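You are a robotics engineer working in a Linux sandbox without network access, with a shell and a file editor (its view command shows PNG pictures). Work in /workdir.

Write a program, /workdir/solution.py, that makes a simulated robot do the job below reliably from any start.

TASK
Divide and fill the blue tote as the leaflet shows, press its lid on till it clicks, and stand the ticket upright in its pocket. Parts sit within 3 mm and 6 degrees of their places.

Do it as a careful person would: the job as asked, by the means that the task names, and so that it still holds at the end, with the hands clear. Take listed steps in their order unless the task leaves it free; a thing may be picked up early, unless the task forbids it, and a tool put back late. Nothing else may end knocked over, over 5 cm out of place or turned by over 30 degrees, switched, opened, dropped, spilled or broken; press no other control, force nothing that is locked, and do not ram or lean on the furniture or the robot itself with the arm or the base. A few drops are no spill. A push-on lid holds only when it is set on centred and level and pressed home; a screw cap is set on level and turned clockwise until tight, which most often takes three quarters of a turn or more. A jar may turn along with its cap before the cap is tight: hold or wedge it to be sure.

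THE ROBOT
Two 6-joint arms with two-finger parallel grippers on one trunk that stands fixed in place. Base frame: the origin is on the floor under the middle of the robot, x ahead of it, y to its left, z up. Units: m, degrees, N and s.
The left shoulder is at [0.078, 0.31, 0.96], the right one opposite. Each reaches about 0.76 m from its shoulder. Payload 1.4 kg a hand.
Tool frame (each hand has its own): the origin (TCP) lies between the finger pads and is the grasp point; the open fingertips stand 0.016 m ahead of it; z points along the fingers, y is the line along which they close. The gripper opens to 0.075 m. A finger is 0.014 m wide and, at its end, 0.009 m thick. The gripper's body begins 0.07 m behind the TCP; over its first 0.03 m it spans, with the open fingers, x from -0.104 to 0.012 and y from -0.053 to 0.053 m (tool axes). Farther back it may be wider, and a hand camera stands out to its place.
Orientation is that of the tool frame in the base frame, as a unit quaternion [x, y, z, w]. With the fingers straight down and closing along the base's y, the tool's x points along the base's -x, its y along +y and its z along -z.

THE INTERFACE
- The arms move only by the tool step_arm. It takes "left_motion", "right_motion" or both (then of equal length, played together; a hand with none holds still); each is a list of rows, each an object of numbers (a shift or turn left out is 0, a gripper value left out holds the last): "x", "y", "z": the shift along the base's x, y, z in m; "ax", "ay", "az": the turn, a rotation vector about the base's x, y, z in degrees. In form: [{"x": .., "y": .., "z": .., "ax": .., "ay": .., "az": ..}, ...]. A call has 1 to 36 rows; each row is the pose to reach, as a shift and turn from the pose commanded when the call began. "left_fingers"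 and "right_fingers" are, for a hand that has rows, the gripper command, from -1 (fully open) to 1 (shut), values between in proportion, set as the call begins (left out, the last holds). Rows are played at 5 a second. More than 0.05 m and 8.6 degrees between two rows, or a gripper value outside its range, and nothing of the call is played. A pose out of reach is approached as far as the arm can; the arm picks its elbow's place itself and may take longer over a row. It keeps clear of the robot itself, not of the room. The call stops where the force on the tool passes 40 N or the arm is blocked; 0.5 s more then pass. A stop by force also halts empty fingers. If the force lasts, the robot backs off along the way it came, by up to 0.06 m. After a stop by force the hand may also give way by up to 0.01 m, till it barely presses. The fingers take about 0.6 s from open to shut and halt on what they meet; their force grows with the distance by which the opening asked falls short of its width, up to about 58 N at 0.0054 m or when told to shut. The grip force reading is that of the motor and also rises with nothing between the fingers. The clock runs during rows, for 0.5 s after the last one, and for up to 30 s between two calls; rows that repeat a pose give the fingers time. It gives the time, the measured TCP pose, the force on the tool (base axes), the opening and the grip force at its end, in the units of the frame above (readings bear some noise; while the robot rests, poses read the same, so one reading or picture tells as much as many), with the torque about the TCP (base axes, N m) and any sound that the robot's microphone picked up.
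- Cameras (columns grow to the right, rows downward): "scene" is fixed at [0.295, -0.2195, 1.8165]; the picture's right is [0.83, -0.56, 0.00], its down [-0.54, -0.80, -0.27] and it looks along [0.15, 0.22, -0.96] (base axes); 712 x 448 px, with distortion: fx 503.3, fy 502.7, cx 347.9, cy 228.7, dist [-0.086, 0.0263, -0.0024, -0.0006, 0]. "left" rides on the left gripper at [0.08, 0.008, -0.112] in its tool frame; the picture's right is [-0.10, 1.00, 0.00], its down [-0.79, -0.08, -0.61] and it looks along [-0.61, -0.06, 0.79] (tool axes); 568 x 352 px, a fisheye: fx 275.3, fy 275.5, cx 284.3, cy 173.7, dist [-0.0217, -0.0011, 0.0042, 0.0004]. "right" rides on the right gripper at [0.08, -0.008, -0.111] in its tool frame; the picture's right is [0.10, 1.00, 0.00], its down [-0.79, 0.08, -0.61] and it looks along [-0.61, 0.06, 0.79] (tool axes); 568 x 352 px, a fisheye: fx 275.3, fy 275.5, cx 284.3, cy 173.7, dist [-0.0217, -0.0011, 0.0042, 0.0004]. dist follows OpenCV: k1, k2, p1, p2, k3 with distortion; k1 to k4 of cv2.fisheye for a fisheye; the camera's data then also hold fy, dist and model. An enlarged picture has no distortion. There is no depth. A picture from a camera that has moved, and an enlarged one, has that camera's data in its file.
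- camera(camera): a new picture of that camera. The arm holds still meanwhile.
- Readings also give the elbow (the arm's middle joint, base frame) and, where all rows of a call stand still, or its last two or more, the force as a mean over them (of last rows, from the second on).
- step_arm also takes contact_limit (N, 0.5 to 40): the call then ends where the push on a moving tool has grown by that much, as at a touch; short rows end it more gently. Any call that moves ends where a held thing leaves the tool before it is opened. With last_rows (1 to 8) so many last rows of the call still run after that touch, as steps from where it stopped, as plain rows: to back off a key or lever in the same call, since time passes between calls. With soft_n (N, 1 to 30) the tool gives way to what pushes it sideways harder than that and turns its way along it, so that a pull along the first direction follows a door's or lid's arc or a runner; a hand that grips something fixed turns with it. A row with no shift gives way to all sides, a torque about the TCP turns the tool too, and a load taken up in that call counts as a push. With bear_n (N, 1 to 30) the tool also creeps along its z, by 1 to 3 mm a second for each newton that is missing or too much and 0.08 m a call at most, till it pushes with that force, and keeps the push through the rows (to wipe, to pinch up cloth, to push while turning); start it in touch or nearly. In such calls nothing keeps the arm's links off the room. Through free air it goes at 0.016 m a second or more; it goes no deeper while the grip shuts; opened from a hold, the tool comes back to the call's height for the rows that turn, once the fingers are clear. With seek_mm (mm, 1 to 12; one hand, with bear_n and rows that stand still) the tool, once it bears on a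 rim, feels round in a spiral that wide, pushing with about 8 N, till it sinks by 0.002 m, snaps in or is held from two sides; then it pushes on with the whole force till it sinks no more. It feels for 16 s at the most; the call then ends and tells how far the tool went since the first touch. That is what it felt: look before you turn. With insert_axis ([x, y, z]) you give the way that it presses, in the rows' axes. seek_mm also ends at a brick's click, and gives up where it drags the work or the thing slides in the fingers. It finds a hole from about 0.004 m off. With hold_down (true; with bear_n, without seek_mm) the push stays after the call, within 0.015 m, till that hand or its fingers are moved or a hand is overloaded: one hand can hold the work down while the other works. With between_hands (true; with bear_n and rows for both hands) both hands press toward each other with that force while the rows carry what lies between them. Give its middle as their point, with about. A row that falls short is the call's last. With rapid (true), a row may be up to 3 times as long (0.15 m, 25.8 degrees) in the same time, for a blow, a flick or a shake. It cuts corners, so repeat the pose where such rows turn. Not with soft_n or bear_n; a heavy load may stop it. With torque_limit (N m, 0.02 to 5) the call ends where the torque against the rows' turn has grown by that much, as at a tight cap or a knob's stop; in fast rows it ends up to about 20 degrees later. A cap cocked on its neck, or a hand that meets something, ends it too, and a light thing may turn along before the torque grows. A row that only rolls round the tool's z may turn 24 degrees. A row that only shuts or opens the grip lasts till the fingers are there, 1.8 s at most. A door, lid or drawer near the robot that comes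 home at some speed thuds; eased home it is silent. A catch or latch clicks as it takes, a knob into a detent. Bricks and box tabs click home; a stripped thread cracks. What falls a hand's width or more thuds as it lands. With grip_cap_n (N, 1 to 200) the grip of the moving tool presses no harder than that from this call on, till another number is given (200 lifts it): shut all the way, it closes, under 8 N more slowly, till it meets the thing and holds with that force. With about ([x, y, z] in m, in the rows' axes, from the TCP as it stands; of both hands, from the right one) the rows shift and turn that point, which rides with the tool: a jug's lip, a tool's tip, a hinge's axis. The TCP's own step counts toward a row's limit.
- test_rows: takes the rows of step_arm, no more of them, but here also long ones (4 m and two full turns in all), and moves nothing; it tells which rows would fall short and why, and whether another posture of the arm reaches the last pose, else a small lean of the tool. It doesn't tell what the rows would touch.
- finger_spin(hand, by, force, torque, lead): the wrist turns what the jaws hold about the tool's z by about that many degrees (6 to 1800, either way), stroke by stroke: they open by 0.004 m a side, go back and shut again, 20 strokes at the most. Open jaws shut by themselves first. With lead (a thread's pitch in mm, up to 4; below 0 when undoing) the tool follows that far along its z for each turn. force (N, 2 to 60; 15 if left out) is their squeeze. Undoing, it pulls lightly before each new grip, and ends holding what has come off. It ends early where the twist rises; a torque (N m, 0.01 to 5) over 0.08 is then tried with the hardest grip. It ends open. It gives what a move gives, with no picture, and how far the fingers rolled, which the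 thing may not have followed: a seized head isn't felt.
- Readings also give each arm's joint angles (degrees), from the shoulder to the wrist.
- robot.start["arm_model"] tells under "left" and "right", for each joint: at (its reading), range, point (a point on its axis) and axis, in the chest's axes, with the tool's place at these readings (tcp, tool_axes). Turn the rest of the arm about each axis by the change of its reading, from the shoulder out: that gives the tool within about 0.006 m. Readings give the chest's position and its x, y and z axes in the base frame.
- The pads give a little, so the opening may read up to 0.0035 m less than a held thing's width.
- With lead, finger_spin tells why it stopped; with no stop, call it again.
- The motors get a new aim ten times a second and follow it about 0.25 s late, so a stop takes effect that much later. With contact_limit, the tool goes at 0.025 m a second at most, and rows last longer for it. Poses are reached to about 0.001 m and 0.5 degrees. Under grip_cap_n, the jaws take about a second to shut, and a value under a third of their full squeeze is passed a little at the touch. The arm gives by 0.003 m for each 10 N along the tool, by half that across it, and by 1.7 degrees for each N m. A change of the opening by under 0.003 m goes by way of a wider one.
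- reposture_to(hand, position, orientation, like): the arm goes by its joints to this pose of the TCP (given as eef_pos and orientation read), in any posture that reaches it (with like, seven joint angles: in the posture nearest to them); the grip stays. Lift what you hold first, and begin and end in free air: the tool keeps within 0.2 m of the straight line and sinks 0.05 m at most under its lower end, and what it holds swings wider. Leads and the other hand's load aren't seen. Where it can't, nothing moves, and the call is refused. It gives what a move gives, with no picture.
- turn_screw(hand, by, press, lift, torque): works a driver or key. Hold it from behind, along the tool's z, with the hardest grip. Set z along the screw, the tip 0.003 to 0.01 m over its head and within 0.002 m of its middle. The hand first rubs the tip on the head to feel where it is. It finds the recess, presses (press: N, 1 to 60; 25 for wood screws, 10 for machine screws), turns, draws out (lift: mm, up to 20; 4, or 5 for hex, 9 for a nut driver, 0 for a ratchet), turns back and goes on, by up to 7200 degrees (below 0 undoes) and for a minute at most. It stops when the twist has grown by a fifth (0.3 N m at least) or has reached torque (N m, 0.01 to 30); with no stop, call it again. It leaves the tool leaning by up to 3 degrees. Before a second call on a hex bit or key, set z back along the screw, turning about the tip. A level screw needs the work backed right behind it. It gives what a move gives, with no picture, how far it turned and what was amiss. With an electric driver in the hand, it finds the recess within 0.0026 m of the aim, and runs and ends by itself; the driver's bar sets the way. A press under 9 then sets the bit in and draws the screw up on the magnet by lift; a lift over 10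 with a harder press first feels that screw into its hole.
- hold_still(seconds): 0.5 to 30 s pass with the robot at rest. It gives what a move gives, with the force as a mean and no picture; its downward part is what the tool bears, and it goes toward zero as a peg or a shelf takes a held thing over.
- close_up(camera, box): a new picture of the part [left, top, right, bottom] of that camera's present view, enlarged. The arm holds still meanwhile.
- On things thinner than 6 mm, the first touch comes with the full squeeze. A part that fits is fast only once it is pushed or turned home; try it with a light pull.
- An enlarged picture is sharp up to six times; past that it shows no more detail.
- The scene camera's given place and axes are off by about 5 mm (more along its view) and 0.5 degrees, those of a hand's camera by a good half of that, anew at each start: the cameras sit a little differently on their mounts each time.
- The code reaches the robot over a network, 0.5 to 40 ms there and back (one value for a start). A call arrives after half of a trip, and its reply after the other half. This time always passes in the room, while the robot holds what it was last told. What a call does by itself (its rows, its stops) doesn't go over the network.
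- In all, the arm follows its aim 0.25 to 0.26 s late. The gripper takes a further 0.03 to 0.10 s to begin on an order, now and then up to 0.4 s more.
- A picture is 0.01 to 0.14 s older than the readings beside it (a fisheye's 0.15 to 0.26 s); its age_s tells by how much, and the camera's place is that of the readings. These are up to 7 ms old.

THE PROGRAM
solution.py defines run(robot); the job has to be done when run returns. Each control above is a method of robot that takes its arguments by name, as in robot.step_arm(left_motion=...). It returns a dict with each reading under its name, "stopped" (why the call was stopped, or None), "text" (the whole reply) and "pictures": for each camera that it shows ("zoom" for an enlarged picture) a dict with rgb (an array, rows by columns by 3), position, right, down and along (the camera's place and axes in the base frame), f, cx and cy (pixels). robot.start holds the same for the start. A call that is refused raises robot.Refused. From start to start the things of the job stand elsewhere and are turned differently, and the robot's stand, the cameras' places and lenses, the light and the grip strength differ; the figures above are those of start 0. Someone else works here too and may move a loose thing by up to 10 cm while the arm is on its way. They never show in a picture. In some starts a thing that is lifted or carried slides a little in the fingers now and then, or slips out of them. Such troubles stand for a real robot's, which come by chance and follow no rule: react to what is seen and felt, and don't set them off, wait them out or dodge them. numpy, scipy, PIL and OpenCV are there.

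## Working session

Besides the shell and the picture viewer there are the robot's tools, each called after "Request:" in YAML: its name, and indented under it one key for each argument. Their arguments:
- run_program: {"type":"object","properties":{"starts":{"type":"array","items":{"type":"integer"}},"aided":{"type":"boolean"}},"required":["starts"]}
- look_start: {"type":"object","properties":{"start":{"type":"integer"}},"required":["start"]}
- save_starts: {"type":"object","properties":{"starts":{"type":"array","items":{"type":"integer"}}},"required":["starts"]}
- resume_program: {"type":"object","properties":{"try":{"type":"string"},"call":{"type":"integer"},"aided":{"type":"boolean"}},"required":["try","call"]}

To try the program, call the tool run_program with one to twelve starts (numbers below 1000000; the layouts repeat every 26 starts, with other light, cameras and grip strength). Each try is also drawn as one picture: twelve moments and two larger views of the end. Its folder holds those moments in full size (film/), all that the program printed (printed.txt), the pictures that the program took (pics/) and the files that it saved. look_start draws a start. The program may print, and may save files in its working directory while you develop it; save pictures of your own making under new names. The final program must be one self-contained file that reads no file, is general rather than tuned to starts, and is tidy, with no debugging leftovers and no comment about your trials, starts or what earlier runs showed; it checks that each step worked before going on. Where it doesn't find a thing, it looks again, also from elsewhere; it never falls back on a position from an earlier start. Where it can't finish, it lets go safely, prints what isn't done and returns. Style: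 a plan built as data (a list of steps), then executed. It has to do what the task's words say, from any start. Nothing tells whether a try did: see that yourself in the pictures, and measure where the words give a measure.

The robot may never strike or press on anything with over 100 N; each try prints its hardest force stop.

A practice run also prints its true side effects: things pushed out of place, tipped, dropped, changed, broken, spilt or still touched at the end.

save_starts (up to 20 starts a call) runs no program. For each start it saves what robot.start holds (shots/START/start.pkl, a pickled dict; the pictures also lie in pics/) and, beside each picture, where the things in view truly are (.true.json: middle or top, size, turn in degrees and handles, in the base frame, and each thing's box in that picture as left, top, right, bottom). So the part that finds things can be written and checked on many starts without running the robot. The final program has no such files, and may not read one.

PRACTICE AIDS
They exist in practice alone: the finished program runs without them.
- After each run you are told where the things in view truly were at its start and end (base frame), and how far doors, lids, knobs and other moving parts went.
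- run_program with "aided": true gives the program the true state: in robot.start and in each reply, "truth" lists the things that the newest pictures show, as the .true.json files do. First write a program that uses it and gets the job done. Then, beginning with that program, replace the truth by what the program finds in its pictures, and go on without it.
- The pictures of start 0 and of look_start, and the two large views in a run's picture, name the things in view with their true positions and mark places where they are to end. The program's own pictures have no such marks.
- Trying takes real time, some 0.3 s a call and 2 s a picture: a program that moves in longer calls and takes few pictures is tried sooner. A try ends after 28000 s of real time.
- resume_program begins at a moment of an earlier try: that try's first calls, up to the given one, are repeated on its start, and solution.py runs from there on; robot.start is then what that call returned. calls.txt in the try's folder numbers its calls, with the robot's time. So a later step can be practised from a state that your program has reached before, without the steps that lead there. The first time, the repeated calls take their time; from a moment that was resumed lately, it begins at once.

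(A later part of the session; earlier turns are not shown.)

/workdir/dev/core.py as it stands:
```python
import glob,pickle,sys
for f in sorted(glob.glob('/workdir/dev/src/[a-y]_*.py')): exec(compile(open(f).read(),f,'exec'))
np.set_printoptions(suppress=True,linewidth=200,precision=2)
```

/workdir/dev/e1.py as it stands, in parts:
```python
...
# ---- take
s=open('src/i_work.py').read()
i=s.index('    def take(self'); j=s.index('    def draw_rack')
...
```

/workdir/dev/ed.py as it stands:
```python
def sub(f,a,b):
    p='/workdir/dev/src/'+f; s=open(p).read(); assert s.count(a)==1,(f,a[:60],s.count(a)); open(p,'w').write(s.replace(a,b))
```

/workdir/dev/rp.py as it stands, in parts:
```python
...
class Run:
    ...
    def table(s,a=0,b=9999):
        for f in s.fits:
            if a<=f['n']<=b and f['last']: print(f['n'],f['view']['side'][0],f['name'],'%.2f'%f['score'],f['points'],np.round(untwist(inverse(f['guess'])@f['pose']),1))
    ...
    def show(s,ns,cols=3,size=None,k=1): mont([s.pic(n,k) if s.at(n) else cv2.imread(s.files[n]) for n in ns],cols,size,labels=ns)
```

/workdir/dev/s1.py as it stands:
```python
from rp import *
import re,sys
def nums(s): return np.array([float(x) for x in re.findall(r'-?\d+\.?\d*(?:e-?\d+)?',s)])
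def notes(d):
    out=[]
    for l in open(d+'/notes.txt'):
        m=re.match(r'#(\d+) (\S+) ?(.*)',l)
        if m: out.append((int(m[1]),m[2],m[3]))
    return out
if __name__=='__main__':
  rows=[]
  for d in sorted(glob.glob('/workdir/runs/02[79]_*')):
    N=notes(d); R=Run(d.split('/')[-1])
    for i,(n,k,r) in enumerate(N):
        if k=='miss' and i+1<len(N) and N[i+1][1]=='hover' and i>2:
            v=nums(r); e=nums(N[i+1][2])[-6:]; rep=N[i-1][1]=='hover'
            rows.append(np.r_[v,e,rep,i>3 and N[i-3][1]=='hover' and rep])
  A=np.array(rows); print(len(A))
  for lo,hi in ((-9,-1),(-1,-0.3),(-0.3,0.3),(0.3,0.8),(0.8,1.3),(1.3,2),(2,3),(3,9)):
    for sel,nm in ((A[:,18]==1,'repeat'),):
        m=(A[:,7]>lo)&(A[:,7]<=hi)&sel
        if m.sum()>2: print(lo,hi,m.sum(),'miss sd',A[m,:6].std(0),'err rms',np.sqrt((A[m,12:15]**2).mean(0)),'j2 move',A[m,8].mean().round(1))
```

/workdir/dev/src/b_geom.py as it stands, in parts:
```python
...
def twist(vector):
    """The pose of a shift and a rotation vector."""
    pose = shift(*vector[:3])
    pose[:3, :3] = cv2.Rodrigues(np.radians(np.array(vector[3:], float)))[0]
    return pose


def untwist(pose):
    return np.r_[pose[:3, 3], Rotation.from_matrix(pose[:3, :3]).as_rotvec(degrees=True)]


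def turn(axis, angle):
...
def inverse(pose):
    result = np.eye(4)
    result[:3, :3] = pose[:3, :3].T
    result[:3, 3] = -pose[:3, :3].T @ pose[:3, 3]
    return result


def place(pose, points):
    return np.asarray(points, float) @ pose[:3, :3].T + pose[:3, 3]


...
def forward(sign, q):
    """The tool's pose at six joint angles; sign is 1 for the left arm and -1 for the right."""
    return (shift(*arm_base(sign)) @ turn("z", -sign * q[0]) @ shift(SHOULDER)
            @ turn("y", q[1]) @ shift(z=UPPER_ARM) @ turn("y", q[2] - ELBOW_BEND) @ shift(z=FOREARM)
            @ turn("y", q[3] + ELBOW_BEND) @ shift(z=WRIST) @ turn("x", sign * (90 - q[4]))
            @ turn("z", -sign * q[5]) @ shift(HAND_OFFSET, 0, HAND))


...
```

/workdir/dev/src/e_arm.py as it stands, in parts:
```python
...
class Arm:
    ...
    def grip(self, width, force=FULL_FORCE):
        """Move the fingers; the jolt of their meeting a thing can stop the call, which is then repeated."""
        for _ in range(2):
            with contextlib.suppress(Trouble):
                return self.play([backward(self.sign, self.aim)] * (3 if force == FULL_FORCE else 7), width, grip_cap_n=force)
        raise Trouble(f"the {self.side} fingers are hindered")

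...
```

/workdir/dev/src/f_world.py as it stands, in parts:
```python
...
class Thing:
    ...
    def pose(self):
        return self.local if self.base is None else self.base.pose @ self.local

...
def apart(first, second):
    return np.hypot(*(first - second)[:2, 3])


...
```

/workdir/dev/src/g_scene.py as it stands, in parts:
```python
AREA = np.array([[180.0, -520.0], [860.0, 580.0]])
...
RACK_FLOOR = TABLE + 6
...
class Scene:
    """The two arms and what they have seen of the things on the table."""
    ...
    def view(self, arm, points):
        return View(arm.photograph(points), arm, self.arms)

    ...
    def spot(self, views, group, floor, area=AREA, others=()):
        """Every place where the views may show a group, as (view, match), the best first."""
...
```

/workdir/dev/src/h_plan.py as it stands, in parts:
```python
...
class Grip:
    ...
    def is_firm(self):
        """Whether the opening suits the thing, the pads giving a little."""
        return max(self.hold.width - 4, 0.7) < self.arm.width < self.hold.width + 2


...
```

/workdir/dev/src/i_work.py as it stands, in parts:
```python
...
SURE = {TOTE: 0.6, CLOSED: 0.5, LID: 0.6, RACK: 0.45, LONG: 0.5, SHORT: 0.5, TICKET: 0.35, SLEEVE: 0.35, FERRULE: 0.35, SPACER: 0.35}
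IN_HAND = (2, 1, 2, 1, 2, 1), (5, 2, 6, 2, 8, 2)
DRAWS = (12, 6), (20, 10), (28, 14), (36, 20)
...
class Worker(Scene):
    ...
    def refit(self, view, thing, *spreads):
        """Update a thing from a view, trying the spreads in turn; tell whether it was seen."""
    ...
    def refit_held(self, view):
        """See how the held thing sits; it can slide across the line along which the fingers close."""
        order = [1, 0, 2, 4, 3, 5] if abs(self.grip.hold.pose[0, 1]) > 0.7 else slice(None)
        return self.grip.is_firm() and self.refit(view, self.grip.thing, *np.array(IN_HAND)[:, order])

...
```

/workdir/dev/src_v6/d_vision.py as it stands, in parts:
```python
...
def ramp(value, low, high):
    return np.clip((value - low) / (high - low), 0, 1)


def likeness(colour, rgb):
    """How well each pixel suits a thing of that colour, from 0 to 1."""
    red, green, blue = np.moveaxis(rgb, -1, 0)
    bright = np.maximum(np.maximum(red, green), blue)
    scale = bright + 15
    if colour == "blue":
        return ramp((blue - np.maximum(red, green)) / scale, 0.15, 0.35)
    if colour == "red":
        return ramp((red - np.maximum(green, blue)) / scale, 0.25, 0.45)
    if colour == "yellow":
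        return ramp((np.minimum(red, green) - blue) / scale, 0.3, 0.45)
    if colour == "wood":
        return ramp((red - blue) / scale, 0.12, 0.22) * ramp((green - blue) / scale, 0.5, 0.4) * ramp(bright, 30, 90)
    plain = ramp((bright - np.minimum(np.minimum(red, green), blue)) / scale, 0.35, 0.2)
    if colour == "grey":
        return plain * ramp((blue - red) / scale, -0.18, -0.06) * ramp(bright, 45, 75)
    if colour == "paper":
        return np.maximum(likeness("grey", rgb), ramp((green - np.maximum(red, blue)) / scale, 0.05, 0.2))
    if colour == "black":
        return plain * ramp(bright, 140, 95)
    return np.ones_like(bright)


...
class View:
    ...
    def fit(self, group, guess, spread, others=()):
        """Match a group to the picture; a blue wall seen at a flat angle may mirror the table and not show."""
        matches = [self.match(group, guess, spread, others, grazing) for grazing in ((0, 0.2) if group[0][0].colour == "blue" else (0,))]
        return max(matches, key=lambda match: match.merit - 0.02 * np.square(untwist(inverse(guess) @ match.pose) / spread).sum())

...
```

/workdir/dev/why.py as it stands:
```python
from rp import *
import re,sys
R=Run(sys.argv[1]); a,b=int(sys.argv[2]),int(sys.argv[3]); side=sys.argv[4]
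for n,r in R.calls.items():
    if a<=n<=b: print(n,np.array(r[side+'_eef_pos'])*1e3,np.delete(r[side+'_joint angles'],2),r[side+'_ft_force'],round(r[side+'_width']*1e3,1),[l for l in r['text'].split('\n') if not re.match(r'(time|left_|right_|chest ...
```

View /tmp/m.png

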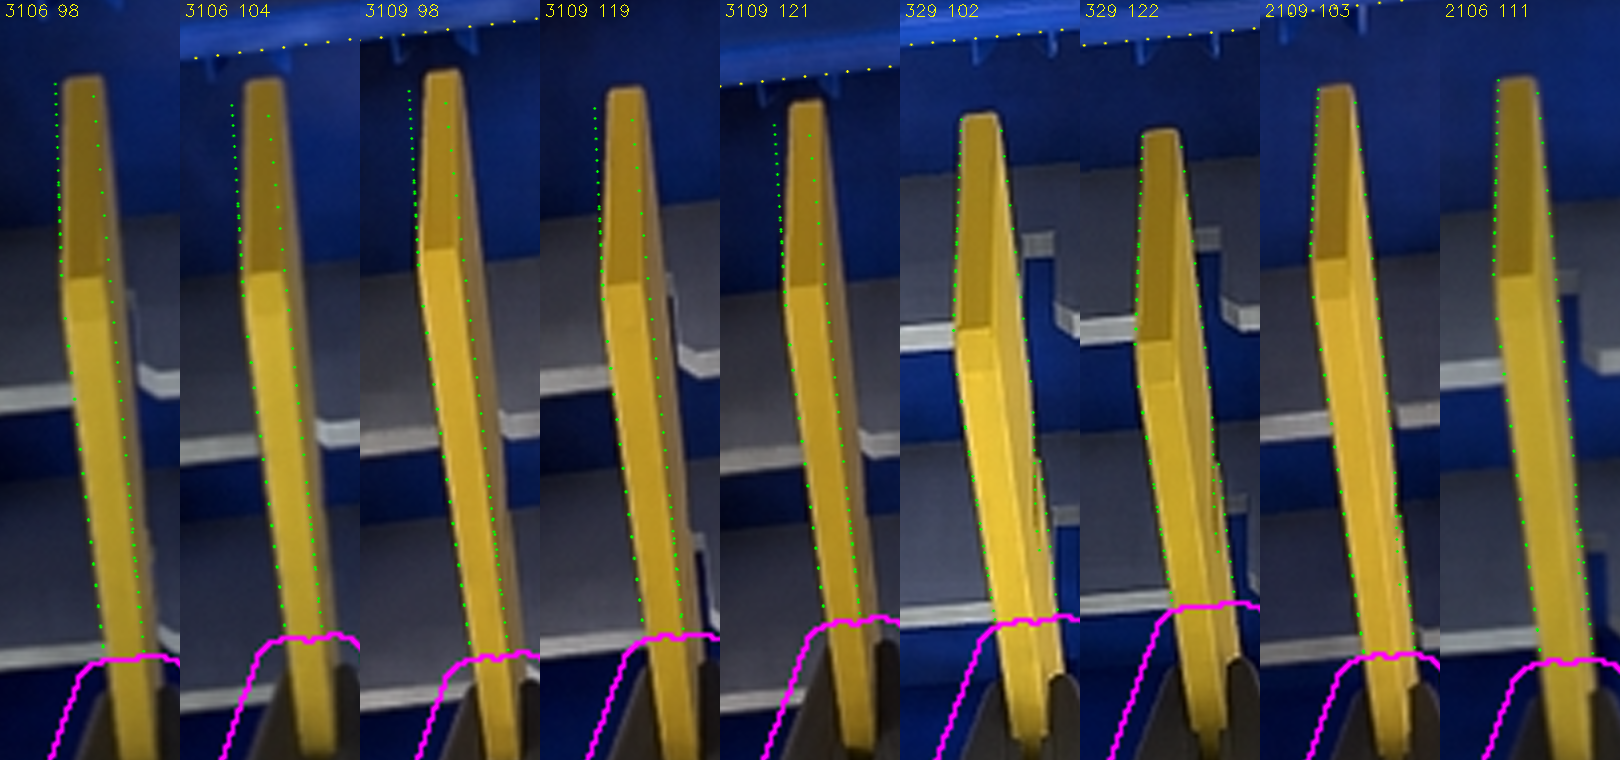

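```bash
cd /workdir/dev; cat > t30.py <<'E'
from s1 import *
import core
def seat(f,pose):
    r=f['view']; tool=forward(1 if r['side']=='left' else -1,r['q']+f['offset']); L=inverse(tool)@pose
    n=L[:3,1]*np.sign(L[1,1]); d=(L[:3,3]-[0,0,12])@n
    return np.array([d,np.degrees(n[2]),np.degrees(n[0])])
def picks(R,names=('long divider','short divider')):
    W=[n for n,k,r in notes(R.dir) if k=='width']; P={}
    for f in R.fits:
        if f['name'] in names and tuple(np.sort(f['spread'])) in ((1,1,1,2,2,2),): P.setdefault(sum(w<f['n'] for w in W),[]).append(f)
    return P
if __name__=='__main__':
  for d in sorted(sum([glob.glob('/workdir/runs/%s*'%a) for a in sys.argv[1:]],[])):
    R=Run(d.split('/')[-1])
    print(d[-6:],' | '.join(F[0]['name'][0]+' %4.1f %4.1f %4.1f'%tuple(seat(F[1 if len(F)>1 else 0],F[1 if len(F)>1 else 0]['pose']))+' %.2f'%F[0]['score'] for F in picks(R).values()))
E
python3 t30.py 030 032 033
```

```text
tart29 l -0.3 -0.0  0.5 0.92 | l -0.2  0.0  0.5 0.94 | s -0.2 -0.1  0.5 0.87 | s -0.3 -0.1  0.5 0.91
tart52 l  0.2  0.1  0.0 0.91 | l  0.1 -0.0 -0.0 0.92 | s  0.2 -0.0  0.0 0.86 | s  0.2 -0.3 -0.1 0.86
tart55 l -0.0 -0.0  0.4 0.91 | l  0.0 -0.0  0.4 0.93 | s -0.3 -0.4  0.3 0.94 | s -0.2 -0.3  0.3 0.89
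tart61 l -0.1  0.1  0.1 0.95 | l  0.3  0.4  0.3 0.94 | s -0.2  0.0 -0.0 0.95 | s -0.1 -0.1 -0.1 0.93
tart62 l  1.6 -0.6  0.6 0.94 | l  1.5 -0.0 -0.0 0.91 | s  1.0  0.7 -0.2 0.52
tart74 l  0.4  0.1  0.0 0.94 | l  0.3  0.1 -0.0 0.97 | s  0.0 -0.2 -0.0 0.90
art105 l  0.1 -0.2 -0.0 0.94 | l  0.1 -0.2  0.0 0.95 | s  0.1 -0.3 -0.1 0.95 | s  0.1 -0.2 -0.1 0.93
art106 l  0.4  0.1  0.2 0.90 | l  0.4  0.1  0.3 0.91 | s  0.3 -0.1  0.0 0.94 | s  0.3 -0.0  0.0 0.95
art108 l  0.3  0.1 -0.1 0.95 | l  0.4  0.1 -0.0 0.93 | s  0.3  0.1 -0.2 0.95 | s  0.3 -0.1 -0.2 0.94
art109 l  0.2  0.0  0.1 0.94 | l  0.1  0.0  0.0 0.93 | s  0.1 -0.1 -0.0 0.94 | s  0.2 -0.0 -0.0 0.95
art111 l  0.4  0.1  0.1 0.94 | l  0.3  0.1  0.2 0.95 | s  0.3  0.0  0.1 0.95 | s  0.3 -0.0  0.1 0.95
art117 l  0.1  0.2 -0.1 0.94 | l  0.1  0.1 -0.1 0.94 | s  0.0  0.1 -0.1 0.69 | s  0.1  0.1 -0.1 0.73
art123 l  0.2 -0.2  0.2 0.95 | l  0.2 -0.2  0.2 0.95 | s  0.2 -0.3  0.2 0.90 | s -0.0  0.0  0.0 0.58
art128 l  0.2  0.0  0.0 0.95 | l  0.2  0.1  0.0 0.95 | s  0.2 -0.0  0.0 0.93 | s  0.2 -0.1 -0.0 0.91
art105 l  0.1 -0.1 -0.0 0.94 | l  0.1 -0.1 -0.1 0.94 | s -0.8  1.9 -0.4 0.64 | s -0.5  2.0 -0.0 0.74
art106 l  0.8  0.0  0.2 0.94 | l  0.8 -0.0  0.2 0.95 | s -0.0  2.0  0.1 0.73
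art109 l  0.3  0.0  0.0 0.94 | l  0.4  0.1  0.0 0.95 | s -0.4  2.7  0.1 0.74 | s -0.7  2.8 -0.4 0.71
art111 l  0.4  0.1  0.1 0.92 | l  0.7  0.2  0.2 0.93 | s  0.4  0.1  0.0 0.61 | s  0.2  0.0  0.1 0.63
art128 l -0.1  0.0  0.0 0.94 | l -0.2 -0.0 -0.0 0.94 | s -1.0  2.1 -0.4 0.66 | s -1.0  2.2 -0.2 0.64
tart29 l -0.4  0.1  0.6 0.93 | l -0.4  0.1  0.5 0.94 | s -0.5  0.1  0.4 0.93 | s -0.5  0.0  0.4 0.93
```

```bash
cd /workdir/dev; cat > t31.py <<'E'
from t30 import *
S={}
for d in sorted(sum([glob.glob('/workdir/runs/%s*'%a) for a in sys.argv[1:]],[])):
    R=Run(d.split('/')[-1])
    for F in picks(R,('red sleeve','chrome ferrule','black tube','lid','ticket')).values():
        f=F[min(2,len(F)-1)]; r=f['view']; L=inverse(forward(1 if r['side']=='left' else -1,r['q']+f['offset']))@f['pose']
        if f['name'] in ('lid','ticket'):
            k=0 if abs(L[1,0])>.7 else 1; n=L[:3,k]*np.sign(L[1,k]); v=[(L[:3,3]-[0,0,12])@n,np.degrees(n[2]),np.degrees(n[0])]
        else: v=[place(L,[0,0,50])[1],np.degrees(L[1,2]),0]
        S.setdefault((f['name'],r['side']),[]).append(v+[f['score'],f['points']])
for k,v in S.items(): v=np.array(v); print(k,len(v),v.mean(0),v.std(0),np.abs(v[:,:3]).max(0),v[:,3].min().round(2))
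E
python3 t31.py 030 032 033; python3 s2.py 033 | cut -c1-130 | tail -32
```

```text
('red sleeve', 'right') 28 [ -0.11  -0.06   0.     0.57 113.75] [1.13 0.66 0.   0.11 5.36] [2.52 1.91 0.  ] 0.43
('chrome ferrule', 'left') 13 [ -0.03   0.1    0.     0.7  109.85] [0.35 0.22 0.   0.04 3.5 ] [0.75 0.47 0.  ] 0.61
('chrome ferrule', 'right') 32 [ -0.52  -0.23   0.     0.69 105.88] [ 1.04  0.28  0.    0.07 10.28] [2.72 0.88 0.  ] 0.53
('black tube', 'right') 24 [ -0.37  -0.3    0.     0.65 107.42] [1.35 0.47 0.   0.07 7.23] [3.11 1.18 0.  ] 0.51
('lid', 'right') 11 [ -1.33  -0.04   0.11   0.94 275.  ] [ 1.21  0.13  0.1   0.03 13.65] [2.25 0.23 0.22] 0.87
('ticket', 'left') 7 [ 0.08  0.19 -0.06  0.91 31.71] [ 0.38  0.15  0.12  0.12 17.69] [0.61 0.43 0.3 ] 0.68
('red sleeve', 'left') 18 [  0.02   0.19   0.     0.58 108.89] [0.2  0.37 0.   0.04 5.92] [0.46 0.77 0.  ] 0.51
('black tube', 'left') 11 [ -0.04   0.11   0.     0.61 105.82] [0.37 0.25 0.   0.13 3.3 ] [0.77 0.56 0.  ] 0.26
('lid', 'left') 6 [  0.23  -0.06  -0.11   0.93 277.67] [0.29 0.15 0.13 0.03 5.19] [0.71 0.28 0.26] 0.9
05 150 red sleeve left 22 2.1 | lower [ 1.8 -0.9  6.2] seen [-0.1 -1.5] true [ 0.6 -1.3] tote [ 1.4 -0.1] 0.69 126
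05 174 red sleeve left 22 3.2 | lower [1.2 0.3 9.8] seen [0.3 0.2] true [ 0.8 -0. ] tote [ 0.8 -0. ] 0.58 137
05 206 red sleeve left 46 5.2 | lower [ 1.5 -0.2 11.2] seen [ 1.3 -0. ] true [ 1.8 -1. ] tote [ 1.5 -1.5] 0.64 115
05 232 chrome ferrule right 28 2.3 | lower [1.  0.4 3.5] seen [-1.6  0.3] true [-0.3  0.9] tote [-0.9 -0.3] 0.79 129
05 264 chrome ferrule right 28 3.3 | lower [0.8 0.4 5.1] seen [-1.6  0.9] true [-0.3  1.6] tote [-1.6 -0.3] 0.66 129
05 291 chrome ferrule left 22 3.3 | lower [0.9 0.  7.8] seen [-0.9  0. ] true [ 0.2 -0.5] tote [-0.3 -0.4] 0.72 125
05 317 black tube right 22 1.9 | lower [0.5 0.4 4. ] seen [-3.   0.9] true [-2.2  1.5] tote [-1.5 -2.2] 0.69 125
05 348 black tube right 22 2.8 | lower [ 0.8 -0.3 -0.1] seen [-1.5  0.6] true [-0.9  1.6] tote [-1.6 -0.9] 0.72 127
05 374 black tube right 22 2.6 | lower [ 0.5 -0.7  3.9] seen [-2.1  1.4] true [-1.4  2.2] tote [-2.5 -0.8] 0.70 128
11 190 red sleeve right 22 1.8 | lower [0.8 0.4 4.3] seen [-0.6  0.3] true [0.2 0.3] tote [ 0.3 -0.2] 0.62 134
11 218 red sleeve right 22 2.9 | lower [1.5 1.  8.1] seen [ 0.  -0.5] true [ 1.4 -0.6] tote [ 0.9 -1.2] 0.45 125
11 246 red sleeve left 22 3.4 | lower [ 1.4  0.1 11. ] seen [ 0.2 -0.4] true [ 0.6 -0.7] tote [-0.2  0.9] 0.50 125
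11 269 chrome ferrule right 22 2.0 | lower [0.8 0.2 3.7] seen [ 0.9 -0.3] true [2.2 0.1] tote [ 0.1 -2.2] 0.76 130
11 293 chrome ferrule right 22 3.4 | lower [ 0.7 -0.2  6.7] seen [-0.1  0.3] true [1.1 0.5] tote [ 0.5 -1.1] 0.71 129
11 334 chrome ferrule left 22 4.3 | lower [ 1.  -0.2  1.3] seen [ 0.6 -0.8] true [ 1.5 -0.4] tote [0.4 1.5] 0.71 136
11 358 black tube right 22 1.8 | lower [1.4 0.3 5.9] seen [-0.2  0.4] true [0.4 0.4] tote [ 0.4 -0.4] 0.76 124
11 386 black tube right 22 2.4 | lower [ 0.2 -1.2  5.8] seen [-2.4  0.6] true [-2.   0.9] tote [1.8 1.3] 0.64 124
11 416 black tube right 22 2.8 | lower [1.5 0.3 4.2] seen [-0.1 -0.2] true [ 0.3 -0.8] tote [-0.5 -0.7] 0.53 128
29 157 red sleeve right 22 1.7 | lower [1.3 0.1 7.5] seen [-1.2  0.8] true [-1.2  1. ] tote [-1.  -1.2] 0.64 136
29 200 red sleeve right 22 2.8 | lower [1.  1.8 0.9] seen [-1.2  1.8] true [-1.3  2. ] tote [-0.4 -2.3] 0.51 120
29 241 red sleeve right 22 2.8 | lower [ 0.8 -1.   1.8] seen [-1.9  0.2] true [-1.3 -0.2] tote [-1.  -0.8] 0.57 116
29 267 chrome ferrule left 22 2.1 | lower [ 1.8 -0.2  3.3] seen [-0.5 -1.1] true [ 0.1 -1. ] tote [-0.8 -0.6] 0.59 125
29 307 chrome ferrule right 22 3.2 | lower [ 1.3 -0.1  7.3] seen [-0.   0.4] true [ 1.  -0.2] tote [0.2 1. ] 0.69 136
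29 332 chrome ferrule right 52 5.6 | lower [ 1.  -0.   6.7] seen [-1.6 -0.9] true [ 0.4 -1.2] tote [0.8 0.9] 0.68 118
29 354 black tube right 22 2.0 | lower [ 1.5 -0.5  3.1] seen [-1.1 -0.7] true [ 0.1 -0.3] tote [0.3 0.1] 0.73 127
29 376 black tube right 22 2.7 | lower [ 1.  -0.1  3.8] seen [-1.8 -0.2] true [-0.3 -0.3] tote [ 0.3 -0.3] 0.72 127
29 403 black tube left 22 2.8 | lower [ 0.9 -0.1  3.4] seen [-0.4 -1.1] true [-0.  -1.5] tote [-1.3 -0.7] 0.54 129
[ 1.07  0.    5.19 -0.76  0.05  0.06  0.12] [0.39 0.59 2.85 1.04 0.77 1.11 1.03]
seen-true [-0.82 -0.07] [0.47 0.48] lower-true [ 1.01 -0.12] [0.98 1.07]
```

```bash
cd /workdir/dev; python3 - <<'E'
from ed import sub
sub('i_work.py','IN_HAND = (2, 1, 2, 1, 2, 1), (5, 2, 6, 2, 8, 2)','IN_HAND = (2, 1, 2, 0.3, 2, 0.4), (5, 2, 6, 0.3, 8, 0.4)')
sub('i_work.py','''        """See how the held thing sits; it can slide across the line along which the fingers close."""
        order = [1, 0, 2, 4, 3, 5] if abs(self.grip.hold.pose[0, 1]) > 0.7 else slice(None)
        return self.grip.is_firm() and self.refit(view, self.grip.thing, *np.array(IN_HAND)[:, order])''',
'''        """See how the held thing sits: square to the pads, along which it can slide and turn."""
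        thing, hold = self.grip.thing, self.grip.hold.pose
        thing.local = twist(untwist(thing.local @ hold) * [1, 1, 1, 0, 1, 0]) @ inverse(hold)
        order = [1, 0, 2, 4, 3, 5] if abs(hold[0, 1]) > 0.7 else slice(None)
        return self.grip.is_firm() and self.refit(view, thing, *np.array(IN_HAND)[:, order])''')
E
cat > t32.py <<'E'
from t30 import *
old=core.likeness
def mk(lo,hi,w):
    def lk(colour,rgb):
        if colour!='yellow': return old(colour,rgb)
        r,g,b=np.moveaxis(rgb,-1,0); v=(np.minimum(r,g)-b)/(np.maximum(np.maximum(r,g),b)+15)
        return w*ramp(v,lo,hi)+(1-w)*ramp(v,.3,.45)
    return lk
for run in ('033_start105','033_start106','033_start109','033_start111','033_start128','032_start117','032_start123','030_start62','032_start108'):
    R=Run(run); P=list(picks(R).values()); ref=seat(P[0][1],P[0][1]['pose']); out=[]
    for lk in (old,mk(.0,.2,.6),mk(.0,.25,1)):
        core.likeness=lk; E=[]
        for F in P[2:4]:
            for f in F[:3]:
                r=f['view']; tool=forward(1,r['q']+f['offset']); g=tool@inverse(forward(1,F[0]['view']['q']+f['offset']))@F[0]['guess']
                L=inverse(tool)@g; n=L[:3,1]*np.sign(L[1,1]); L=twist([0,0,0,-np.degrees(n[2]),0,np.degrees(n[0])])@L
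                m=R.view(f).fit(f['G'],tool@L,IN_HAND[0],f['O']); E.append(np.r_[seat(f,m.pose)-ref,m.score])
        E=np.array(E); out.append('%s sc %.2f'%(np.round(np.abs(E[:,:3]).max(0),1),E[:,3].min()))
    print(run,' | '.join(out))
E
python3 t32.py
```

```text
033_start105 [0.1 0.1 0.1] sc 0.65 | [0.1 0.  0. ] sc 0.92 | [0.1 0.  0. ] sc 0.94
033_start106 [0.4 0.1 0.3] sc 0.62 | [0.3 0.1 0.2] sc 0.90 | [0.2 0.2 0.2] sc 0.92
033_start109 [0.1 0.  0.1] sc 0.63 | [0.  0.  0.2] sc 0.94 | [0.  0.  0.2] sc 0.95
033_start111 [0.2 0.1 0.1] sc 0.60 | [0.1 0.2 0.1] sc 0.89 | [0.1 0.2 0.1] sc 0.90
033_start128 [0.2 0.  0.1] sc 0.64 | [0.2 0.1 0.1] sc 0.93 | [0.2 0.1 0.1] sc 0.95
032_start117 [0.  0.1 0.1] sc 0.65 | [0.1 0.1 0. ] sc 0.92 | [0.1 0.1 0. ] sc 0.92
032_start123 [0.3 0.2 0.2] sc 0.58 | [0.1 0.  0.1] sc 0.90 | [0.1 0.  0.1] sc 0.90
030_start62 [0.5 0.7 0.8] sc 0.54 | [0.3 0.6 0.8] sc 0.88 | [0.3 0.6 0.8] sc 0.89
032_start108 [0.1 0.1 0.1] sc 0.94 | [0.1 0.1 0.1] sc 0.95 | [0.1 0.1 0.1] sc 0.95
```

```bash
cd /workdir/dev; python3 - <<'E'
from ed import sub
sub('d_vision.py','''        return ramp((np.minimum(red, green) - blue) / scale, 0.3, 0.45)''','''        return np.interp((np.minimum(red, green) - blue) / scale, (0, 0.15, 0.3, 0.45), (0, 0.35, 0.35, 1)).astype(np.float32)''')
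E
sed -i 's/for lk in (old,mk(.0,.2,.6),mk(.0,.25,1))/for lk in (old,)/' t32.py; python3 t32.py
cat > t33.py <<'E'
from p1 import *
import core
new=core.likeness
def old(colour,rgb):
    if colour!='yellow': return new(colour,rgb)
    r,g,b=np.moveaxis(rgb,-1,0); return ramp((np.minimum(r,g)-b)/(np.maximum(np.maximum(r,g),b)+15),.3,.45)
for d in sorted(glob.glob('/workdir/runs/03[23]_*')):
    R=Run(d.split('/')[-1]); F=[f for f in R.fits if f['name']=='rack' and f['n']<20]; V={f['n']:f for f in F}; best=max(F,key=lambda f:f['score']*f['points']/(f['points']+100)); out=[]
    views=[R.view(f) for f in V.values()]
    for lk in old,new:
        core.likeness=lk; r=Scene.spot(None,views,best['G'],RACK_FLOOR,AREA,best['O'])
        ok=[apart(m.pose,best['pose'])<12 and m.pose[:3,0]@best['pose'][:3,0]>.98 for _,m in r]
        out.append('%.2f/%.2f'%(max([m.merit for (_,m),o in zip(r,ok) if o] or [0]),max([m.merit for (_,m),o in zip(r,ok) if not o] or [0])))
    print(d[-6:],out,end=' ',flush=True)
E
timeout 500 python3 t33.py; grep -n "lid\|lower\|width" ../runs/033_start105/notes.txt | sed -n '/TAKE lid/,+22p' | cut -c1-140
```

```text
033_start105 [0.1 0.  0. ] sc 0.83
033_start106 [0.3 0.1 0.2] sc 0.79
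033_start109 [0.  0.  0.2] sc 0.84
033_start111 [0.2 0.1 0.1] sc 0.81
033_start128 [0.2 0.1 0.1] sc 0.84
032_start117 [0.  0.1 0. ] sc 0.86
032_start123 [0.1 0.1 0.1] sc 0.80
030_start62 [0.3 0.6 0.8] sc 0.75
032_start108 [0.1 0.1 0.1] sc 0.95
art105 ['0.70/0.42', '0.70/0.43'] art106 ['0.79/0.00', '0.79/0.33'] art108 ['0.82/0.37', '0.82/0.38'] art109 ['0.79/0.00', '0.78/0.00'] art111 ['0.80/0.00', '0.80/0.00'] art117 ['0.76/0.00', '0.76/0.00'] art123 ['0.74/0.37', '0.74/0.35'] art128 ['0.78/0.00', '0.78/0.00'] art105 ['0.70/0.43', '0.70/0.46'] art106 ['0.79/0.33', '0.80/0.37'] art109 ['0.80/0.00', '0.80/0.00'] art111 ['0.80/0.39', '0.80/0.39'] art128 ['0.78/0.37', '0.78/0.00'] tart29 ['0.85/0.37', '0.85/0.39'] 299:#374 TAKE lid right 28 3.2
301:#376 hover lid [-3.6  1.4 -5.2 -0.6 -0.3 -0. ]
303:#378 hover lid [-0.8  1.1 -1.  -0.1  0.   0.3]
305:#380 width 63.1
322:#399 lower -3 [-0.3  8.3  3.4  1.7 -0.2  0. ] [0.9, 0.6, 3.5]
331:#426 trouble the lid can't be found
340:#450 FOUND lid [368.6 260.6 740. ] [ 19.5  56.  -45.6] 0 [(0.93, 106)]
341:#450 trouble the lid wasn't where it had been
350:#474 trouble the lid can't be found
359:#498 trouble the lid can't be found
368:#522 trouble the lid can't be found
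377:#546 trouble the lid can't be found
386:#570 trouble the lid can't be found
```

```bash
cd /workdir/dev; sed -n 305,331p ../runs/033_start105/notes.txt | cut -c1-130; python3 why.py 033_start105 396 402 right | cut -c1-200; python3 - <<'E'
from s1 import *
R=Run('033_start105'); R.table(380,406); ns=sorted({f['n'] for f in R.fits if 380<f['n']<406}); R.show([ns[0],ns[-3],ns[-2],ns[-1]],4)
E
```

```text
#380 width 63.1
#383 miss [-0.1 -0.6  1.4  0.1  0.4 -0.1] [ 0.   2.3  8.8 -8.4  0.   0. ]
#384 hover tote [ 3.2 -7.  -2.7 -1.  -0.7 -0.6]
#385 miss [ 0.  -0.1 -0.4  0.5  0.2 -0.3] [ 0.   2.3  8.  -8.   0.   0. ]
#386 hover tote [ 1.5 -0.   2.5 -0.2 -0.3  0.1]
#387 miss [-0.  -0.2 -0.4  0.3  0.2 -0. ] [ 0.   2.3  7.8 -7.9  0.   0. ]
#388 hover tote [ 0.9  0.8  5.  -0.  -0.2  0. ]
#389 miss [-0.1 -0.   1.2 -1.   0.1 -0.1] [ 0.   2.3  7.5 -7.7  0.   0. ]
#390 hover tote [ 0.7 -1.2 -5.1 -0.2 -0.1 -0. ]
#391 miss [ 0.1 -0.  -0.9  0.3  0.   0. ] [ 0.   2.3  7.4 -7.7  0.   0. ]
#392 hover tote [ 1.4  2.5  5.1 -0.1 -0.1 -0.1]
#393 miss [-0.   0.   1.4 -0.8  0.2  0.2] [ 0.   2.3  7.  -7.5  0.   0. ]
#394 hover tote [-0.9 -3.9 -7.8 -0.9  0.  -0.2]
#395 miss [ 0.1 -0.1 -0.8  0.7 -0.   0. ] [ 0.   2.3  6.9 -7.5  0.   0. ]
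#396 hover tote [-0.4  1.   5.2  0.2  0.1 -0. ]
#397 miss [ 0.1 -0.5 -0.2  0.2  0.4  0.1] [ 0.   2.3  6.9 -7.5  0.   0. ]
#398 hover tote [ 0.3  0.7  4.7 -0.3 -0.4 -0.1]
#399 lower -3 [-0.3  8.3  3.4  1.7 -0.2  0. ] [0.9, 0.6, 3.5]
#404 miss [ 0.1 -0.3  0.5 -0.6 -0.   0.3] [ 0.   2.3  6.  -7.9  0.   0. ]
#406 miss [ 0.   0.1  0.2  0.  -0.2 -0.1] [ 0.   2.3  3.  -3.4  0.   0. ]
#408 miss [-0.   0.  -0.1 -0.  -0.5  0.1] [ 0.   2.3  3.  -3.4  0.   0. ]
#411 miss [-0.2 -0.9  0.8 -0.8 -0.2 -0.2] [ 0.   2.3  3.  -3.4  0.   0. ]
#414 miss [-0.4 -0.6  0.9 -0.7 -0.8 -0.2] [ 0.   2.3  0.2 -0.6  0.   0. ]
#417 miss [ 0.1 -0.4  1.4 -0.3 -0.1  0.1] [-0.   2.3 -0.9 -0.  -0.  -0. ]
#421 miss [ 0.5 -0.4  2.6 -2.3 -0.1  0.4] [ 0.   2.3 -1.   0.1  0.   0. ]
#424 miss [ 0.1 -0.8  1.3 -0.8 -0.   0. ] [-0.   2.3 -0.9 -0.  -0.  -0. ]
#426 trouble the lid can't be found
397 [344.3 190.1 863.2] [58.6 53.4 56.  40.3 83.6 -8.5] [2.9, 3.6, 4.1] 63.1 []
399 [346.3 194.5 847. ] [58.6 53.5 60.3 33.9 83.1 -8.3] [0.9, 0.6, 3.5] 63.1 []
400 [347.2 195.  847.7] [58.5 53.5 60.2 33.9 83.1 -8.3] [0.6, 0.8, 0.5] 75.1 []
401 [344.3 190.3 904.6] [58.5 52.2 49.1 47.6 83.1 -8.4] [1.1, 2.2, -1.2] 75.1 []
402 [ 326.1 -345.1 1000.4] [ -8.6   5.6  93.6  76.9  88.  -13.9] [3.5, 0.8, 1.7] 75.1 []
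384 r lid 0.95 277 [ 0.7 -0.1 -0.8  0.1 -0.1 -0.3]
384 r tote 0.91 396 [-1.6  0.7 -1.1  0.1  0.3  0.1]
386 r lid 0.94 277 [ 0.   0.   0.  -0.1  0.   0. ]
386 r tote 0.88 324 [-0.7  0.1 -0.   0.1  0.   0.1]
388 r lid 0.94 279 [-0.  -0.5 -0.  -0.4  0.   0. ]
388 r tote 0.86 392 [ 0.7 -0.2 -0.7 -0.1 -0.  -0.1]
390 r lid 0.90 278 [ 0. -0.  0.  0.  0.  0.]
390 r tote 0.87 312 [ 0.4  0.1  0.2  0.1 -0.   0. ]
392 r lid 0.93 279 [-0.1 -0.8 -0.  -0.9  0.  -0. ]
392 r tote 0.88 393 [-1.3  0.4  0.2 -0.1 -0.   0.1]
394 r lid 0.90 279 [ 0.  -0.  -0.  -0.   0.1  0. ]
394 r tote 0.86 302 [ 1.2  0.2  0.7  0.2  0.1 -0.1]
396 r lid 0.93 279 [-0.  -0.1 -0.  -0.1 -0.  -0. ]
396 r tote 0.86 393 [-0.5  0.  -0.8 -0.1 -0.1  0.1]
398 r lid 0.89 281 [-0.  -0.6 -0.  -0.8 -0.  -0. ]
398 r tote 0.85 393 [ 0.3  0.1  0.7 -0.  -0.1 -0.1]
405 l lid 0.55 321 [-0.1 -4.7 -1.  -1.2  0.1 -0.2]
```

View /tmp/m.png

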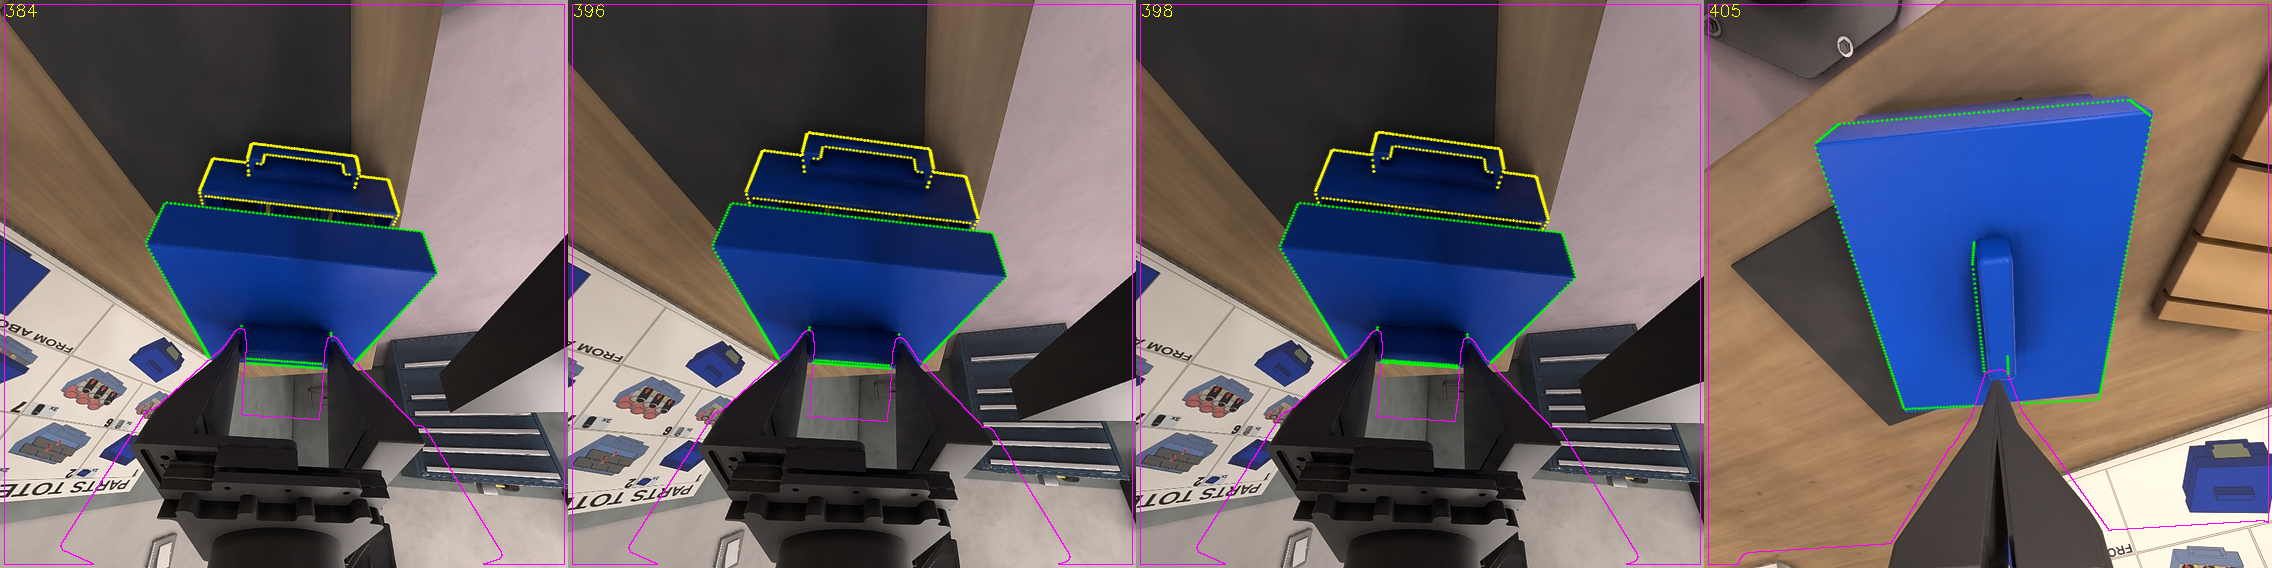

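```bash
cd /workdir/dev; python3 - <<'E'
from s1 import *
for d in sorted(glob.glob('/workdir/runs/0[23]*')):
    try: N=notes(d)
    except Exception: continue
    I=[i for i,x in enumerate(N) if x[1]=='TAKE' and x[2].startswith('lid')]
    if I:
        J=[i for i,x in enumerate(N) if x[1]=='press' or x[1]=='TAKE' and 'ticket' in x[2]]; M=N[I[0]:(J or [I[0]+40])[0]]
        print(d[-11:],M[0][2][4:],sum(x[1]=='hover' and 'tote' in x[2] for x in M),[x[2][3:].split('] [')[0] for x in M if x[1]=='lower'][:3])
E
python3 why.py 033_start105 383 397 right | cut -c1-120
```

```text
/020_start0 right 40 3.0 9 ['[ 0.1  1.1 -0.3  0.1 -0.5 -0.2']
020_start14 right 28 2.5 6 ['[-0.2  0.8  0.3 -0.1 -0.  -0.1']
021_start14 right 28 2.5 5 ['[ 0.   0.5 -0.7 -0.2 -0.3 -0.1']
022_start12 left 28 2.8 6 ['[0.3 1.4 0.9 0.4 0.  0.5']
022_start14 right 28 2.5 5 ['[-0.5  1.  -0.1  0.1 -0.1 -0.2']
023_start14 right 28 2.5 6 ['[ 0.4  0.1  1.6 -0.1 -0.2 -0.2']
/023_start3 right 34 2.7 0 []
025_start14 right 28 2.5 5 ['[ 0.6 -0.7  0.9 -0.4 -0.3 -0.1']
/025_start3 right 34 2.7 6 ['[-0.1  0.6  1.4 -0.  -0.   0.1']
026_start14 right 28 2.5 4 ['[-0.1 -0.2  1.2 -0.5 -0.2  0.2']
/026_start3 right 34 2.7 5 ['[ 0.   0.6  0.8  0.2 -0.1 -0.1']
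027_start26 right 40 4.4 2 ['[ 0.5  0.7  1.8 -0.1 -0.2 -0.2']
029_start55 right 34 3.0 11 ['[ 0.4 10.1 10.6  2.5 -0.2 -0.2', '[ 0.1 -0.   0.2  0.  -0.5 -0.3']
029_start74 left 34 3.6 2 ['[ 0.5 -0.6  1.2 -0.   0.  -0.2']
030_start29 right 34 3.1 2 ['[ 0.2 -0.2  0.4 -0.1 -0.4  0. ']
030_start61 left 28 3.2 2 ['[ 0.1 -0.1  1.  -0.1  0.3  0.1']
031_start11 left 28 2.9 0 []
/031_start4 left 28 3.1 0 []
/031_start5 left 28 2.8 0 []
32_start105 right 28 3.0 9 ['[ 0.2  0.2  1.6 -0.  -0.2 -0.3']
32_start108 left 28 3.3 3 ['[ 0.6 -1.   0.7 -0.4  0.2 -0.1']
32_start109 left 28 3.0 2 ['[-0.8 -0.8  0.5 -0.1  0.4  0.1']
32_start111 left 22 4.2 29 []
32_start123 left 28 3.0 4 ['[ 0.5 -0.2  2.1 -0.1  0.1  0. ']
33_start105 right 28 3.2 8 ['[-0.3  8.3  3.4  1.7 -0.2  0. ']
33_start111 left 28 3.0 2 ['[ 0.3 -0.3  1.1 -0.4  0.2  0.1']
033_start29 right 34 3.1 5 ['[ 0.   0.1  1.5 -0.1 -0.4 -0.3']
383 [344.6 182.5 883.1] [58.4 55.  47.4 50.3 84.3 -8.6] [1.3, 0.6, 0.3] 63.1 []
385 [345.5 188.4 861.3] [58.5 55.9 51.2 44.7 83.5 -8.9] [-1.0, -2.1, 0.2] 63.1 []
387 [345.3 189.9 863.5] [58.5 55.4 51.9 44.  83.5 -8.7] [0.2, 0.2, 3.0] 63.1 []
389 [343.6 188.  852.7] [58.4 55.2 54.5 41.7 83.4 -8.7] [0.8, -2.3, 0.0] 63.1 []
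391 [346.3 191.2 864.3] [58.5 55.  52.8 42.7 83.3 -8.6] [-0.3, -1.3, 2.6] 63.1 []
393 [342.1 186.  851.5] [58.5 54.1 57.1 39.8 83.4 -8.4] [0.0, -2.2, -1.4] 63.1 []
395 [344.1 189.9 863.7] [58.5 53.7 55.4 40.9 83.1 -8.5] [0.7, -0.3, 2.2] 63.1 []
397 [344.3 190.1 863.2] [58.6 53.4 56.  40.3 83.6 -8.5] [2.9, 3.6, 4.1] 63.1 []
```

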